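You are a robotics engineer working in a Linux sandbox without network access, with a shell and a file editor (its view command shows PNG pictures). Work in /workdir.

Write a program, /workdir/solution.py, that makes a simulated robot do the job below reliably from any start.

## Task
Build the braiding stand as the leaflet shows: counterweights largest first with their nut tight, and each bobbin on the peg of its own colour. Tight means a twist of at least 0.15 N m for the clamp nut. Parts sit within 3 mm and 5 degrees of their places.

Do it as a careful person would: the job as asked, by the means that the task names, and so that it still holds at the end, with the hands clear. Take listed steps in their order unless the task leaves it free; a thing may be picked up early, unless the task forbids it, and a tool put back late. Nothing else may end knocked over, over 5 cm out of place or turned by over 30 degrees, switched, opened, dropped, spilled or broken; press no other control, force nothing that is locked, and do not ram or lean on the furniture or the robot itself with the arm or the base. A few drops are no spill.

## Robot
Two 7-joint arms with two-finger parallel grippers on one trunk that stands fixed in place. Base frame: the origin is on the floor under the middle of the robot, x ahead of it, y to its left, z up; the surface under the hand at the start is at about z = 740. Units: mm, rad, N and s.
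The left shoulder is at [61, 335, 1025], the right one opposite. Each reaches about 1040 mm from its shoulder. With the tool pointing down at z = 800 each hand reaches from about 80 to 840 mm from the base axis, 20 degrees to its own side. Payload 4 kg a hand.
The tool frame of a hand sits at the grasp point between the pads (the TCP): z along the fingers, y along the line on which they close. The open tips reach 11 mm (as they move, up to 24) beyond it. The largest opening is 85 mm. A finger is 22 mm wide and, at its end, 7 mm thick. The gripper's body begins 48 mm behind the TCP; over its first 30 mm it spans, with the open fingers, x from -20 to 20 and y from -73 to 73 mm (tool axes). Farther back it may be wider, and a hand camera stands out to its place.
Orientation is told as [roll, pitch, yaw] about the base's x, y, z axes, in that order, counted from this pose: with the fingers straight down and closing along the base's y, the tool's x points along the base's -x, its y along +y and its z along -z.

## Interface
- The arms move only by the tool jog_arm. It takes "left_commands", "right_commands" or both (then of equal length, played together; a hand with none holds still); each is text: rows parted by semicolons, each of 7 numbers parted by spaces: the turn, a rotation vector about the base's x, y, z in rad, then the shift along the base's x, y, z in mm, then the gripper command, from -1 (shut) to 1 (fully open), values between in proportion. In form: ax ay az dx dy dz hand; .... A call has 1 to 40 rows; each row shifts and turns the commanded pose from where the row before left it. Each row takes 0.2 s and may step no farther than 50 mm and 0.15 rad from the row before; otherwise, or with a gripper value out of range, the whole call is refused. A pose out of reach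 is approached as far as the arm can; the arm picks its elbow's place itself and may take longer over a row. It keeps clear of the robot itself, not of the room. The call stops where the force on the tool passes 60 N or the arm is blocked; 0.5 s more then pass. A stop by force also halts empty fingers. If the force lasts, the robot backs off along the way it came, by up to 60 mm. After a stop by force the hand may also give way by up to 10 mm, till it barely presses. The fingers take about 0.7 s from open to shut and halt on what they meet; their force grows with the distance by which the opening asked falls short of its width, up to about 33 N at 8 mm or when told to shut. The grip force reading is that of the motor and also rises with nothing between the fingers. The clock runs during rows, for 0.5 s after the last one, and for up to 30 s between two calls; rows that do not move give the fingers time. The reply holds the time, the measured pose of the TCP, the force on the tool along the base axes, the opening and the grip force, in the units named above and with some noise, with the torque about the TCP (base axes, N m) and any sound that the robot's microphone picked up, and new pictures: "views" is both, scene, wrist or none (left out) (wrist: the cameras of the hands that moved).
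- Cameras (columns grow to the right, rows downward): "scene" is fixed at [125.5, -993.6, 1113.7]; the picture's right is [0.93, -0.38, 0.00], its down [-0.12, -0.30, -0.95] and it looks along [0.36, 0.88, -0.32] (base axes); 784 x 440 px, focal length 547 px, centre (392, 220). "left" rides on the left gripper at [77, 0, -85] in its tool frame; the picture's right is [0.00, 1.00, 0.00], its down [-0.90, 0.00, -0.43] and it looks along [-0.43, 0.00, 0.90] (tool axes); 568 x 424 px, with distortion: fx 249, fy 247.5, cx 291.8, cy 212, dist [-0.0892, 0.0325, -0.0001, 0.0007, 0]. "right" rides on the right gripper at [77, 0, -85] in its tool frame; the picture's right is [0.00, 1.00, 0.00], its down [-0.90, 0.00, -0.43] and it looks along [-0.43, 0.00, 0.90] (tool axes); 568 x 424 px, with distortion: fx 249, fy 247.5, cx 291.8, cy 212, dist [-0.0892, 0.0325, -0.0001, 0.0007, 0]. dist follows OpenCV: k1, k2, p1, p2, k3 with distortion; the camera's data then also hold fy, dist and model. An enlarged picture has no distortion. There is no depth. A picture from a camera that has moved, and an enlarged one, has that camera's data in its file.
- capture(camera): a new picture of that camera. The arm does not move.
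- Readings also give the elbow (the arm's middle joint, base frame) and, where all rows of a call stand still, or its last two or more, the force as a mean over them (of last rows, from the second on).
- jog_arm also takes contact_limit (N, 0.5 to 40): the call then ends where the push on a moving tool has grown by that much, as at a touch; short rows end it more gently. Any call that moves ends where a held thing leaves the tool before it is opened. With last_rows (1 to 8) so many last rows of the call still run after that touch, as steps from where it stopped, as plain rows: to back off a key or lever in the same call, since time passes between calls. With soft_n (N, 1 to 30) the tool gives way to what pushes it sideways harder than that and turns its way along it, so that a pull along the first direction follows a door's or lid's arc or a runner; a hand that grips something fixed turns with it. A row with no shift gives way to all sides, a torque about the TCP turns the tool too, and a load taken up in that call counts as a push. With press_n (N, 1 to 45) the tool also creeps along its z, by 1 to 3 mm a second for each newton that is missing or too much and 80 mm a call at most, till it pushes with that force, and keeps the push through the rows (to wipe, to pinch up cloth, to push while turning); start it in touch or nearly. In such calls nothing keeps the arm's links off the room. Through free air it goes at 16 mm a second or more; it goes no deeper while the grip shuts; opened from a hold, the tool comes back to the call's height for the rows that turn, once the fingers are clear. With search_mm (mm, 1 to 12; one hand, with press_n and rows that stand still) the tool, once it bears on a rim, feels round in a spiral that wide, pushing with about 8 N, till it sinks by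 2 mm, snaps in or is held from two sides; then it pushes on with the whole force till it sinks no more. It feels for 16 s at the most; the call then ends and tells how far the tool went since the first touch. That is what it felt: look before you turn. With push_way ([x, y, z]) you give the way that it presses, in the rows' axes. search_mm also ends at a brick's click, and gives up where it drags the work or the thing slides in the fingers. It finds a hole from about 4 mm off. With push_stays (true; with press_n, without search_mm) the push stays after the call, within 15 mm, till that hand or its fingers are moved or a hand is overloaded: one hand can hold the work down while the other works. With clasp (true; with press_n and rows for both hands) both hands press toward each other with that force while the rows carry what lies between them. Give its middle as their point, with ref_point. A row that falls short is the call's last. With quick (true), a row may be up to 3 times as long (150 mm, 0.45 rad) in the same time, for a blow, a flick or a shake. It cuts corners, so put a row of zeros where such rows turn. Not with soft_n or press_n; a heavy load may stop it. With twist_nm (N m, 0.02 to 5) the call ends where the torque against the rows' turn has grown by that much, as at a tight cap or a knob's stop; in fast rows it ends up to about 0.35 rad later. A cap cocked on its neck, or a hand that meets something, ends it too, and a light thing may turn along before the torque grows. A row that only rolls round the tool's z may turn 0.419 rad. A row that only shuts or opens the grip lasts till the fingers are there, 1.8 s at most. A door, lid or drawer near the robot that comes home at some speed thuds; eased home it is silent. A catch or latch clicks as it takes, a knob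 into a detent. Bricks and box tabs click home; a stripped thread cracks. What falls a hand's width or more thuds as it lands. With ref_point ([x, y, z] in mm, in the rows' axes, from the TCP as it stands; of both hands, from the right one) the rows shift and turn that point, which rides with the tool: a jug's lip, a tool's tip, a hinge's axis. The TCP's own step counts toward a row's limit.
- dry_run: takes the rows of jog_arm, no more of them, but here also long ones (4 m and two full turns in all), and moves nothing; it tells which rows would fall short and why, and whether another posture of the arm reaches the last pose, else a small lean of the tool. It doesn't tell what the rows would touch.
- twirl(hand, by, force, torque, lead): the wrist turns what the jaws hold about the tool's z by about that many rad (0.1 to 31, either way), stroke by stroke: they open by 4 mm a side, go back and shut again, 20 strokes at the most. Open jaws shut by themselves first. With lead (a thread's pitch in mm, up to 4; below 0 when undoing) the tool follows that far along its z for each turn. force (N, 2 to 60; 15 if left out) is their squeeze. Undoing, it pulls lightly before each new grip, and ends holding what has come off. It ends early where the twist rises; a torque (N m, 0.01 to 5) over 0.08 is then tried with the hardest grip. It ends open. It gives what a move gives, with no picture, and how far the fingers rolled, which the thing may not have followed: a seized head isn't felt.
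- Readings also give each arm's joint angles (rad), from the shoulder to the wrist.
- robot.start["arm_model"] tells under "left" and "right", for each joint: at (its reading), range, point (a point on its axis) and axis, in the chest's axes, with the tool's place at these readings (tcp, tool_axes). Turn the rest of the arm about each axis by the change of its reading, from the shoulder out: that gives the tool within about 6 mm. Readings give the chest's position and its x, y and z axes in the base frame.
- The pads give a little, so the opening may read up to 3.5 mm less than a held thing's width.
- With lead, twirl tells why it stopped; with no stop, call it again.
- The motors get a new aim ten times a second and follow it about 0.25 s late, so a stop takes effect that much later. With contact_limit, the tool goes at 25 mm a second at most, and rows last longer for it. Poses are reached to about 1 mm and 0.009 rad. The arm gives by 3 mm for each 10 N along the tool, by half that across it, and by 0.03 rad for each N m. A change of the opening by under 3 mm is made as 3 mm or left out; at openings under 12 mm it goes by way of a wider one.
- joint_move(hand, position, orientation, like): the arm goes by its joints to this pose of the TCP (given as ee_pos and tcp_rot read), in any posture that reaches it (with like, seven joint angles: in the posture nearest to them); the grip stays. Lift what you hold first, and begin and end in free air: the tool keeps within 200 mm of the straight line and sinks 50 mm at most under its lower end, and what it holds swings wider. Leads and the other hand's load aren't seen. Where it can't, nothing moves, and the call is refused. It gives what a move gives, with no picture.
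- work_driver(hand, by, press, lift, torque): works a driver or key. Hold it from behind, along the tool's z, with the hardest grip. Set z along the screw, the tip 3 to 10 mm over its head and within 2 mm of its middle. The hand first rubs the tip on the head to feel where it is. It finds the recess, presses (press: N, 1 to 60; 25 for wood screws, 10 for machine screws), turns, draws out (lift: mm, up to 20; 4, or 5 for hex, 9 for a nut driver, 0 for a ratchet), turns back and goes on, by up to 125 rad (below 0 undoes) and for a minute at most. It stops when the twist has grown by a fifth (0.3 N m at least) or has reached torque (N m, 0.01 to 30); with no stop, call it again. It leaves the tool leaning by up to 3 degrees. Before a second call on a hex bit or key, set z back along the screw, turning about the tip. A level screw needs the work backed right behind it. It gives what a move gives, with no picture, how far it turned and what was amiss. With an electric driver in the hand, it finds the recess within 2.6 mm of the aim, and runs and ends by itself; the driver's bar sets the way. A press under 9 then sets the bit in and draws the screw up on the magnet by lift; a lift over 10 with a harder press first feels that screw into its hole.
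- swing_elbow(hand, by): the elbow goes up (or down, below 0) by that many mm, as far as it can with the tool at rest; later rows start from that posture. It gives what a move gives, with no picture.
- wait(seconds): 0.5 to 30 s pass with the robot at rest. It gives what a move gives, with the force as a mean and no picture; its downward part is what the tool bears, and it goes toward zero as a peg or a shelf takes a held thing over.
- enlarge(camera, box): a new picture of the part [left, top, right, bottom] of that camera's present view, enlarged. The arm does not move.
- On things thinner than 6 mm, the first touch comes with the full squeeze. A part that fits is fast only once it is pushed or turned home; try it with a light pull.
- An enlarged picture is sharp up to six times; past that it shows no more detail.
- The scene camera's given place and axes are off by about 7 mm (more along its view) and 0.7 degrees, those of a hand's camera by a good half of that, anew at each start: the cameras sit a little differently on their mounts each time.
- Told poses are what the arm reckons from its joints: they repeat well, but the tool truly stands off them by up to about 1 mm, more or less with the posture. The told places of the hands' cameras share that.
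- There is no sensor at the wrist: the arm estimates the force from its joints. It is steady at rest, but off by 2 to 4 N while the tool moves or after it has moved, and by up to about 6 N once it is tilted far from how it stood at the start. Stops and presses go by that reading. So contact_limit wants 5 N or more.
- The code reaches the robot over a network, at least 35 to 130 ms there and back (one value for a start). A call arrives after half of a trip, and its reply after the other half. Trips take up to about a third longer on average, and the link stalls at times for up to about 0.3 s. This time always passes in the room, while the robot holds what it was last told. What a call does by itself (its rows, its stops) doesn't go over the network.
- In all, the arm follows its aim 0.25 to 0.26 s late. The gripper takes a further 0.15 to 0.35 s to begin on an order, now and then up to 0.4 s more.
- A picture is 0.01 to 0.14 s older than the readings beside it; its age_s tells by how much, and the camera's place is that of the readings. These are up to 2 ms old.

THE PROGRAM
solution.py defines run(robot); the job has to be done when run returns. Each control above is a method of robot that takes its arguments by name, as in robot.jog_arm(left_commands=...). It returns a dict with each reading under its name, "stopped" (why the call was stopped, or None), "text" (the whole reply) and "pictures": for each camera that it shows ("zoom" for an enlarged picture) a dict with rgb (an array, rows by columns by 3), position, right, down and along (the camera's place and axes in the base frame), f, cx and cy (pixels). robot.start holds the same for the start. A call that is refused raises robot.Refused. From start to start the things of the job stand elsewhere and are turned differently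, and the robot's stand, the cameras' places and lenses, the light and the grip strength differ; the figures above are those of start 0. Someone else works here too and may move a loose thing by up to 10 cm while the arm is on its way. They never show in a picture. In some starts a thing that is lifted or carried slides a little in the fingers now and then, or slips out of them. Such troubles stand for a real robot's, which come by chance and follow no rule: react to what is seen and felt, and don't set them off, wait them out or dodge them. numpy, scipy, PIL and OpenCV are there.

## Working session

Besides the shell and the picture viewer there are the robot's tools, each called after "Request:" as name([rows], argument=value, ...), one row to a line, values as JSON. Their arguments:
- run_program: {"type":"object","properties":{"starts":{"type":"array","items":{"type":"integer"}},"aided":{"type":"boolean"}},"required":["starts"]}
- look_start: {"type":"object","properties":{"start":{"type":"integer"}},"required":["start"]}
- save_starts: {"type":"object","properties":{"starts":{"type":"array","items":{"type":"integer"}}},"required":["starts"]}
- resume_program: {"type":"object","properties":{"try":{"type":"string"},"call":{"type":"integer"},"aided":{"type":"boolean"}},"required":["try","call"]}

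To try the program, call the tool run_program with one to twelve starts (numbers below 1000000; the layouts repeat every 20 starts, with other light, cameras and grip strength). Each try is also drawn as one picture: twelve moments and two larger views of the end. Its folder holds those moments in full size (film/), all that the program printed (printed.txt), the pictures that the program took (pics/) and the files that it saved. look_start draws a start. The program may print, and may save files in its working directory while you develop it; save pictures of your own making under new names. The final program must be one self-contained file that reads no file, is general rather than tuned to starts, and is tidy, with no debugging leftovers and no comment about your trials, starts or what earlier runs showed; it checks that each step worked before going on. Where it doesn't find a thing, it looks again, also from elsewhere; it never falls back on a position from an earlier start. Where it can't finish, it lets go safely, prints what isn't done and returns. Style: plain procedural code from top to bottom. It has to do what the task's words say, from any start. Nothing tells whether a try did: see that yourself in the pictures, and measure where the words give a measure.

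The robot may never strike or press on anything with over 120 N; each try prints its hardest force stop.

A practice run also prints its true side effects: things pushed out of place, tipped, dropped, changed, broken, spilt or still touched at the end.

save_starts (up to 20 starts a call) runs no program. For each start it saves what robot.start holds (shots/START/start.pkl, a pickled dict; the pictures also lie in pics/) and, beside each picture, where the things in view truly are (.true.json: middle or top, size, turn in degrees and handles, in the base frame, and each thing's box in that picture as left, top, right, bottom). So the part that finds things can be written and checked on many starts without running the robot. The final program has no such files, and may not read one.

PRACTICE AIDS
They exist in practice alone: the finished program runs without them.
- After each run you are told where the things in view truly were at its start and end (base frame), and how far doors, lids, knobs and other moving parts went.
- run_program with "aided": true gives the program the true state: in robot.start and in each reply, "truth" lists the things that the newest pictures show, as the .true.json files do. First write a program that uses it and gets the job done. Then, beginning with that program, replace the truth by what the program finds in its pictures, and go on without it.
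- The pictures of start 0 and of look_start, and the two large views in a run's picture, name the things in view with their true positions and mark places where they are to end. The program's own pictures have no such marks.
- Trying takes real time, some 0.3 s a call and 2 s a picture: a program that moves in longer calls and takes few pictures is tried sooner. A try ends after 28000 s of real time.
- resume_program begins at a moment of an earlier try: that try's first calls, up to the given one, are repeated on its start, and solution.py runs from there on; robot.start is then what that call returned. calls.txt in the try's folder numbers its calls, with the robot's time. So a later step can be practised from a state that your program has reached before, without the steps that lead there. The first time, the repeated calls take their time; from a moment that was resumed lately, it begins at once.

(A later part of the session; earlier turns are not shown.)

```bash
    first, second = [foot + held["height"] * axes[:, 2] - CAMERA_AT for foot, axes, _ in (before, now)]
    across = np.linalg.norm(np.cross(second, first)) / np.linalg.norm(first)
    return now[2] > before[2] - 0.2 and across < 0.6 and abs(turn[1]) < (1.2 if held["kind"] == "leg" else 3)


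def match_slid(view, job):
    """Seeks the held part where it may have slid and swung between the pads: its foot, axes and how well it fits."""
    held, (position, tool) = ARM[view["hand"]]["held"], view["tool"]
    kind, pivot = held["kind"], held["foot"] + held["height"] * held["axes"][:, 2]

    def slid(numbers):
        axes = Rotation.from_rotvec(np.radians(numbers[:, 2:]) * [0, 1, 0]).as_matrix() @ held["axes"]
        shifts = numbers[:, :2] @ np.array([np.cross(tool[2], [0, 1, 0]), -tool[2]])
        return pivot + shifts - held["height"] * axes[:, :, 2], axes

    def poses_of(numbers):
        feet, axes = slid(numbers)
        return position + (feet + HEIGHT[kind] / 2 * axes[:, :, 2]) @ tool.T, tool @ axes

    swing = 30 if kind == "leg" else 50
    numbers, score = match_shape([unexplained(view, job, known_things())], kind, poses_of, [-14, -8, -swing],
                                 [14, SLACK[kind] + 6, swing])
    (foot,), (axes,) = slid(numbers[None])
    return foot, axes, score


def measure_held(view, job):
    """Brings the part's place in the fingers up to date; tells whether its outline is plain to see there."""
    if looks_the_same(view):
        return True
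    held = ARM[view["hand"]]["held"]
    guesses = [match_slid(view, job), (held["foot"], held["axes"])]
    stages = [([2, 0, 4, 0, 3, 0], [1] * 6), ([0.5, 0, 1, 0, 0.5, 0], [0.5] * 4 + [0.25] * 2)]
    fit = max((fit_held(view, *guess[:2], stages) for guess in guesses), key=lambda fit: fit[2])
    if fit[2] > 0.6:
        held.update(foot=fit[0], axes=fit[1], looks=fit)
    elif guesses[0][2] > 0.3:
        held.update(foot=guesses[0][0], axes=guesses[0][1], looks=None)
    return fit[2] > 0.6


def holding_pose(hand, goal, near):
    """The roomiest pose of the tool, with a yaw near the given one, that has the held part at the goal."""
    held = ARM[hand]["held"]
    tilt = np.degrees(np.arctan2(held["axes"][0, 2], -held["axes"][2, 2]))
    yaws = near + np.arange(-240, 241, 5.0)
    if goal["lean"] or goal["seated"] and held["kind"] in ("rail", "top"):
        spin = 0 if goal["lean"] else bearing(tool_axes(0, tilt) @ held["axes"][:, 0])
        yaws = near + wrap(goal["yaw"] - spin - near, 180) + np.array([-180, 0, 180])
    tilts = tilt + goal["lean"] * np.cos(np.radians(yaws - goal["yaw"]))
    poses = np.c_[np.zeros((len(yaws), 3)), yaws, tilts.clip(LEAST_TILT, MOST_TILT)]
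    poses[:, :3] = goal["at"] - all_axes(poses) @ held["foot"]
    costs = pose_costs(hand, held["kind"], poses, goal["at"][2], hover_height(goal), obstacles())
    costs += 0.3 * abs(yaws - near) + 3 * abs(tilts - poses[:, 4])
    return poses[costs.argmin()] if np.isfinite(costs.min()) else None


def bring_over(robot, job, hand, goal, near):
    """Carries the held part to above a goal and looks at it there; returns the picture."""
    pose = holding_pose(hand, goal, near)
    if pose is None:
        raise Trouble(f"the {hand} hand has no room to put the {job['name']} down")
    return look_from(robot, hand, raised(pose, hover_height(goal)), [pose])


# ---------------------------------------------------------------- putting a part in its place
def lower(robot, hand, level):
    """Lowers the held part toward a level till it meets something; returns how far above the level its foot ends."""
    shift(robot, hand, (level - 7 - held_part(hand)[1][2]) * UP, 3.0, contact_limit=7)
    return held_part(hand)[1][2] - level


def insert(robot, hand, job, pose, offset):
    """Lines the held part up over its seat and slides it down; tells whether it went in."""
    held, seat, entry = ARM[hand]["held"], seat_of(job), job["entry"]
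    allowed = {"nut": entry - 3.0, "leg": 6.5, "bobbin": 4.0, "rail": 4.0}.get(job["kind"], 2.5)
    move(robot, hand, [raised(pose, entry + 7)], step=10.0)
    line_up(robot, hand, held["foot"], seat["at"] + turn_z(pose[3]) @ [*offset, entry + 4], 0.35)
    left = lower(robot, hand, seat["at"][2])
    for width in (2, 3):
        if allowed < left < entry - 4 and job["kind"] != "leg":
            play(robot, hand, [np.zeros(6)] * 2, press_n=8, search_mm=width, push_way=[0, 0, -1])
            left = lower(robot, hand, seat["at"][2])
    if left > allowed and abs(left - entry) < 7:
        # The touch tells the part's height in the fingers, which the camera cannot tell along its line of sight.
        sight = held["foot"] - CAMERA_AT
        held["foot"] = held["foot"] + sight * (entry - left) / (tool_now(hand)[1] @ sight)[2]
    if left > allowed:
        shift(robot, hand, (entry + 10 - left) * UP, 8.0)
    return left <= allowed


def let_go(robot, hand, kind, rise):
    """Opens the fingers a little and draws the hand up; returns the picture from there."""
    ARM[hand]["held"], WORLD["last seen"] = None, tool_now(hand)[0]
    set_gap(robot, hand, open_gap(kind) - 3)
    return picture_of(move(robot, hand, [raised(pose_now(hand), rise)], step=15.0, rest=2, views="wrist"), hand)


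def tighten(robot, hand, job):
    """Runs the nut down its thread till it is tight on the weights."""
    foot, ARM[hand]["held"] = ARM[hand]["held"]["foot"], None
    for _ in range(6):
        stop = noted(robot.twirl(hand=hand, by=31, force=15, torque=0.25, lead=1.0))["stopped"]
        if stop:
            break
    position, axes = tool_now(hand)
    left = (position + axes @ foot - seat_of(job)["at"])[2]
    if "torque asked for" not in str(stop) or left > 4:
        raise Trouble(f"the nut is not tight on the weights: it is {left:.1f} mm above them, and the stop was: {stop}")


def is_seated(view, job, height=0.0):
    """Whether a picture shows the part on its seat, or this much above it."""
    seat = seat_of(job)
    stages = [([1.5, 1.5, 0, 0, 0, 15 * (job["kind"] == "nut")], [0.75] * 5 + [3])]
    foot, _, on_edge = fit_part(view, job["kind"], seat["at"] + height * UP, axes_of(seat), stages,
                                [2, 2, 0.03, 0.5, 0.5, 3])
    return on_edge > 0.5 and apart(foot, seat["at"]) < 2.5


def leave_seated(robot, hand, job):
    """Tightens the part if it is the nut, lets go of it and checks that it sits on its seat."""
    if job["kind"] == "nut":
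        tighten(robot, hand, job)
    rise = {"leg": 60, "top": 45, "rail": 45}.get(job["kind"], max(job["entry"], 35) + HOVER)
    if not is_seated(let_go(robot, hand, job["kind"], rise), job):
        raise Trouble(f"the {job['name']} does not show on its seat")


def put_in(robot, job, hand, near):
    """Takes the held part to its seat and leaves it there. It is looked at anew before each try."""
    leg = job["kind"] == "leg"
    offsets = [(0, 0), (0, 0), (1, 0), (-1, 0), (0, 1), (0, -1), (2, 0), (-2, 0), (1, 1), (-1, -1), (1, -1), (-1, 1)]
    for offset in np.array(offsets[:12 if leg else 6]) * (1.1 if leg else 1.7):
        view = bring_over(robot, job, hand, seat_of(job), near)
        if not measure_held(view, job):
            raise Trouble(f"the {job['name']} has slid askew in the fingers")
        if not refit_base(view, held_part(hand)):
            raise Trouble("the base is not where it was")
        pose = holding_pose(hand, seat_of(job), pose_now(hand)[3])
        if pose is None or abs(pose - pose_now(hand))[3:].max() > (40 if leg else 10):
            raise Trouble(f"the {job['name']} has swung round in the fingers")
        near = pose[3]
        if abs(pose - pose_now(hand))[3:].max() > 3:
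            travel(robot, hand, raised(pose, job["entry"] + HOVER))
        if insert(robot, hand, job, pose, offset):
            return leave_seated(robot, hand, job)
    raise Trouble(f"the {job['name']} does not go in")


def set_down(robot, job, hand, goal, near):
    """Stands or lays the held part on the table. A leg that the hand cannot turn level turns between the pads."""
    measure_held(bring_over(robot, job, hand, goal, near), job)
    pose = holding_pose(hand, goal, pose_now(hand)[3])
    if pose is not None:
        travel(robot, hand, raised(pose, goal["entry"]))
    position, axes = tool_now(hand)
    lowest = (position + hand_points(grip_width(job["kind"]), 12) @ axes.T)[:, 2].min()
    shift(robot, hand, (WORLD["table"] - 3 - lowest) * UP, 4.0, contact_limit=20 if goal["lean"] else 7)
    kind, foot, axes = held_part(hand)
    let_go(robot, hand, kind, LOOK_HEIGHT)
    if not goal["lean"]:
        WORLD["loose"].append({**goal, "at": np.array([*foot[:2], WORLD["table"]]), "yaw": bearing(axes[:, 0]),
                               "score": 1.0, "sharpness": 0.0, "votes": {job["label"]: 2.0}, "set down": True})


# ---------------------------------------------------------------- after a mishap
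def free_hand(robot, job, hand):
    """Sets down what a hand holds, or opens it, and draws it up out of the things."""
    if ARM[hand]["held"] is None:
        if pose_now(hand)[2] < WORLD["table"] + 240:
            set_gap(robot, hand, max(open_gap(job["kind"]) - 3, WORLD["reply"][hand + "_finger_gap"]))
            shift(robot, hand, 50 * UP, 15.0)
        return
    kind, foot, _ = held_part(hand)
    seat, columns = seat_of(job), obstacles()
    level = seat["at"][2] + job["entry"] if apart(foot, seat["at"]) < 40 else WORLD["table"] + 15
    shift(robot, hand, max(level + HOVER - foot[2], 0) * UP, 8.0)
    for lean, yaw in [(90.0, yaw) for yaw in (180.0, 120.0, 240.0)] if kind == "leg" else [(0.0, 0.0)]:
        for goal in table_goals(kind, lean, yaw, columns):
            pose = holding_pose(hand, goal, pose_now(hand)[3])
            if pose is not None and plan_route(hand, pose_now(hand), raised(pose, hover_height(goal)),
                                               grip_width(kind), ARM[hand]["held"], columns):
                return set_down(robot, job, hand, goal, pose[3])
    raise Trouble(f"there is no place to set the {job['name']} down")


def find_base_again(robot):
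    """Looks for the base round its old place, and then all over the table."""
    views = []
    for spot in [None, None] + [(hand, survey_pose(hand, *spot)) for spot in SURVEY_SPOTS for hand in SIDE]:
        views.append(look_from(robot, *(spot or best_look(WORLD["base"][:3], 380, views))))
        before, WORLD["base"] = WORLD["base"], find_base(views)
        if WORLD["base"] is not None and refit_base(views[-1], spans=(12, 8, 5, 2.5)):
            return
        WORLD["base"] = before
    raise Trouble("the base is not in sight")


def is_done_after_all(robot, job):
    """Checks where the base stands, and whether the part has come to its seat; a nut on the rod is tightened."""
    seat = seat_of(job)
    view = look_from(robot, *best_look(seat["at"] + HEIGHT[job["kind"]] * UP, 180))
    if not refit_base(view):
        find_base_again(robot)
        view = look_from(robot, *best_look(seat_of(job)["at"] + HEIGHT[job["kind"]] * UP, 180))
    if job["kind"] != "nut":
        return is_seated(view, job)
    for height in (0.0, 3.0, 6.0):
        nut = {**seat_of(job), "at": seat_of(job)["at"] + height * UP}
        plan = is_seated(view, job, height) and plan_move(nut, seat_of(job))
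        if plan:
            look_from(robot, plan["hand"], raised(plan["pick"], LOOK_HEIGHT), [plan["pick"]])
            grip(robot, job, plan, nut)
            leave_seated(robot, plan["hand"], job)
            return True
    return False


# ---------------------------------------------------------------- the job
def begin(robot):
    """Gets to know the table; tells whether that worked."""
    WORLD.update({"reply": robot.start, "table": TABLE, "jobs": list_jobs(), "built": [], "last seen": None})
    for _ in range(3):
        WORLD.update(base=None, leaflet=None, loose=[])
        for hand in SIDE:
            ARM[hand] = {"mount": np.zeros(6), "calibrated": False, "gap": 85.0, "held": None}
        try:
            survey(robot)
            return True
        except (Trouble, robot.Refused) as trouble:
            print(f"Looking round: {trouble}")
    return False


def do_step(robot, job):
    """Brings one part to its seat, going on after mishaps; tells whether it got there."""
    began, upset = WORLD["reply"]["t"], False
    for _ in range(14):
        try:
            if upset:
                for hand in SIDE:
                    free_hand(robot, job, hand)
                if is_done_after_all(robot, job):
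                    return True
            if WORLD["reply"]["t"] > began + 1000:
                break
            upset, plan = False, pick_up(robot, job)
            if plan["goal"]["seated"]:
                put_in(robot, job, plan["hand"], plan["put"][3])
                return True
            set_down(robot, job, plan["hand"], plan["goal"], plan["put"][3])
        except (Trouble, robot.Refused) as trouble:
            print(f"{job['name']}: {trouble}")
            upset = True
    return False


def stand_clear(robot):
    """Lowers and lets go of anything that is still held, and takes both hands away from the work."""
    for hand in sorted(SIDE, key=lambda hand: abs(pose_now(hand)[1])):
        try:
            if ARM[hand]["held"] is not None:
                lower(robot, hand, WORLD["table"])
                let_go(robot, hand, ARM[hand]["held"]["kind"], LOOK_HEIGHT)
            park(robot, hand)
        except (Trouble, robot.Refused) as trouble:
            print(f"Standing clear: {trouble}")


def run(robot):
    if begin(robot):
        while WORLD["jobs"] and do_step(robot, WORLD["jobs"][0]):
            WORLD["built"].append(WORLD["jobs"].pop(0))
        stand_clear(robot)
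    names = [job["name"] for job in WORLD["jobs"]]
    print("Not done: " + ", ".join(names) if names else "The braiding stand is built.")
''')
s=open('dev/hooks.py').read()
a=s.index('_wrap("plan_route"'); b=s.index('_wrap("falls_short"')
s=s[:a]+'''_wrap("route_to", lambda r, dt, h, g: (len(r) > 1 or dt > 1) and dp("route", len(r), np.array(r)[:, 2], "cpu %.1f" % dt))
_H = [None]
def _near_truth(v, mid, reach=30):
    ts = sorted(v["reply"].get("truth") or [], key=lambda t: np.linalg.norm(t["centre"] - mid))
    return ts[0] if ts and np.linalg.norm(ts[0]["centre"] - mid) < reach else None
def _held_truth(r, dt, v, job):
    kind, foot, axes = held_part(v["hand"]); h = ARM[v["hand"]]["held"]
    mid = foot + axes[:, 2] * HEIGHT[kind] / 2; t = _near_truth(v, mid)
    fr = turn_z(bearing(v["tool"][1][:, 1]) - 90)
    dp("held", r, *(("SLID", h["foot"] - _H[0]) if abs(h["foot"] - _H[0]).max() > 0 else ()), "lean %.1f" % np.degrees(np.arccos(min(1, axes[2, 2]))), *(("TRUE d", (t["centre"] - mid) @ fr, "tilt", t.get("tilt")) if t else ()), "cpu %.1f" % dt)
_wrap("measure_held", _held_truth, lambda v, job: _H.__setitem__(0, ARM[v["hand"]]["held"]["foot"].copy()))
_wrap("match_slid", lambda r, dt, v, job: dp("match_slid", r[0], "tilt %.1f score %.2f cpu %.1f" % (np.degrees(np.arctan2(r[1][0, 2], -r[1][2, 2])), r[2], dt)))
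_wrap("stray_places", lambda r, dt, v, job: dp("stray", np.array(r).round().tolist()))
_wrap("best_look", lambda r, dt, p, *a: dp("look at", p, r[0], r[1]))
def _fallen(r, dt, views, kind, near):
    mid = r["at"] + axes_of(r)[:, 2] * HEIGHT[kind] / 2; t = _near_truth(views[-1], mid, 60)
    dp("FALLEN", kind, "mid", mid, "yaw %.0f lean %.0f score %.2f cpu %.1f" % (r["yaw"], r["lean"], r["score"], dt), *(("TRUE d", t["centre"] - mid, t["name"], "tilt", t.get("tilt")) if t else ()))
    for k, v in enumerate(views): _draw(v, mid + facets(kind)[0] @ axes_of(r).T, f"fallen{k}")
_wrap("fit_fallen", _fallen)
'''+s[b:]
s=s.replace('lambda r, dt, v, j: dp("seated", j["name"], r))','lambda r, dt, v, j, *a: dp("seated", j["name"], r))')
s=s.replace('lambda r, dt, view, *a: dp("base"','lambda r, dt, view, *a, **k: dp("base"').replace('lambda *a: _B.__setitem__','lambda *a, **k: _B.__setitem__')
s=s.replace('globals()["begin"] = lambda robot: None','globals()["begin"] = lambda robot: True')
s=s.replace('print("left:", [j["name"] for j in WORLD.get("jobs", [])][:3], "calls", _N[0], "cpu %.0f" % time.process_time())','dp("END calls", _N[0], "cpu %.0f" % time.process_time())')
open('dev/hooks.py','w').write(s)
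E
python3 dev/build.py; awk 'length>120' dev/lib.py; cat dev/tplan.py; python3 -m pyflakes dev/lib.py 2>&1 | head
```

```text
built 1949 lines
            WORLD["loose"] = [other for other in WORLD["loose"] if other["score"] > 0.65 or not covers(thing, other["at"])]
import pickle,glob,sys,time
exec(open('dev/lib.py').read())
np.set_printoptions(precision=0,suppress=True,linewidth=200)
CAL=pickle.load(open('/tmp/cal.pkl','rb'))
for f in sorted(glob.glob('runs/007_start*/log.pkl')):
    if sys.argv[1:] and f[14:16] not in sys.argv[1:]: continue
    L=pickle.load(open(f,'rb'))
    for h in SIDE: ARM[h]={'mount':CAL[f,h][4:],'calibrated':True,'held':None}
    WORLD.update(table=740.,leaflet=None,base=CAL[f,'left'][:4],loose=[],built=[],jobs=list_jobs(),reply=L[-1])
    vs=[make_view(r,h,r['pictures'][h]) for r in L if r['tag'] in('s1','s2') for h in SIDE]
    cs=[make_view(r,h,r['pictures'][h]) for r in L for h in SIDE if r['tag']=='c'+h]
    WORLD['leaflet']=find_leaflet(vs+cs)
    for v in vs+cs: note_sightings(v)
    print(f[14:16],len(WORLD['loose']),' '.join('%s:%.1f'%(j['label'][:7],t['votes'][j['label']]) for j,t in share_out()))
    t0=time.time(); out=[]
    while WORLD['jobs']:
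        job=WORLD['jobs'][0]; th=[t for j,t in share_out() if j['label']==job['label']]
        try:
            p,t=plan_step(job,th); out.append('%s %s t%d c%d%s'%(job['name'][:8],p['hand'][0],p['grasp']['tilt'],p['cost'],'' if p['goal']['seated'] else ' RELAY'))
            if not p['goal']['seated']: t['at']=p['goal']['at']; t['yaw']=0; t['set down']=True; continue
            forget(t)
        except Exception as e: out.append('!!'+job['name']+str(e)[:30])
        WORLD['built'].append(WORLD['jobs'].pop(0))
    print('    ','|'.join(o for o in out if ' t0 ' not in o or 'RELAY' in o or int(o.split(' c')[-1][:3])>45),'%.0fs'%(time.time()-t0))
python3.13: No module named pyflakes
```

```bash
cd /workdir; ls; ls dev; wc -l dev/*.py
```

```text
dev
pics
runs
shots
solution.py
start0
tile.py
build.py
collect.py
dv.py
ed.py
hooks.py
lib.py
lib0.py
ol.py
p1_const.py
p2_vision.py
p3_world.py
p4_motion.py
p5_skills.py
tcal.py
tdet.py
tplan.py
    14 dev/build.py
    50 dev/collect.py
    23 dev/dv.py
     9 dev/ed.py
    99 dev/hooks.py
  1848 dev/lib.py
    45 dev/lib0.py
    23 dev/ol.py
   198 dev/p1_const.py
   571 dev/p2_vision.py
   412 dev/p3_world.py
   258 dev/p4_motion.py
   401 dev/p5_skills.py
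    18 dev/tcal.py
    36 dev/tdet.py
    24 dev/tplan.py
  4029 total
```

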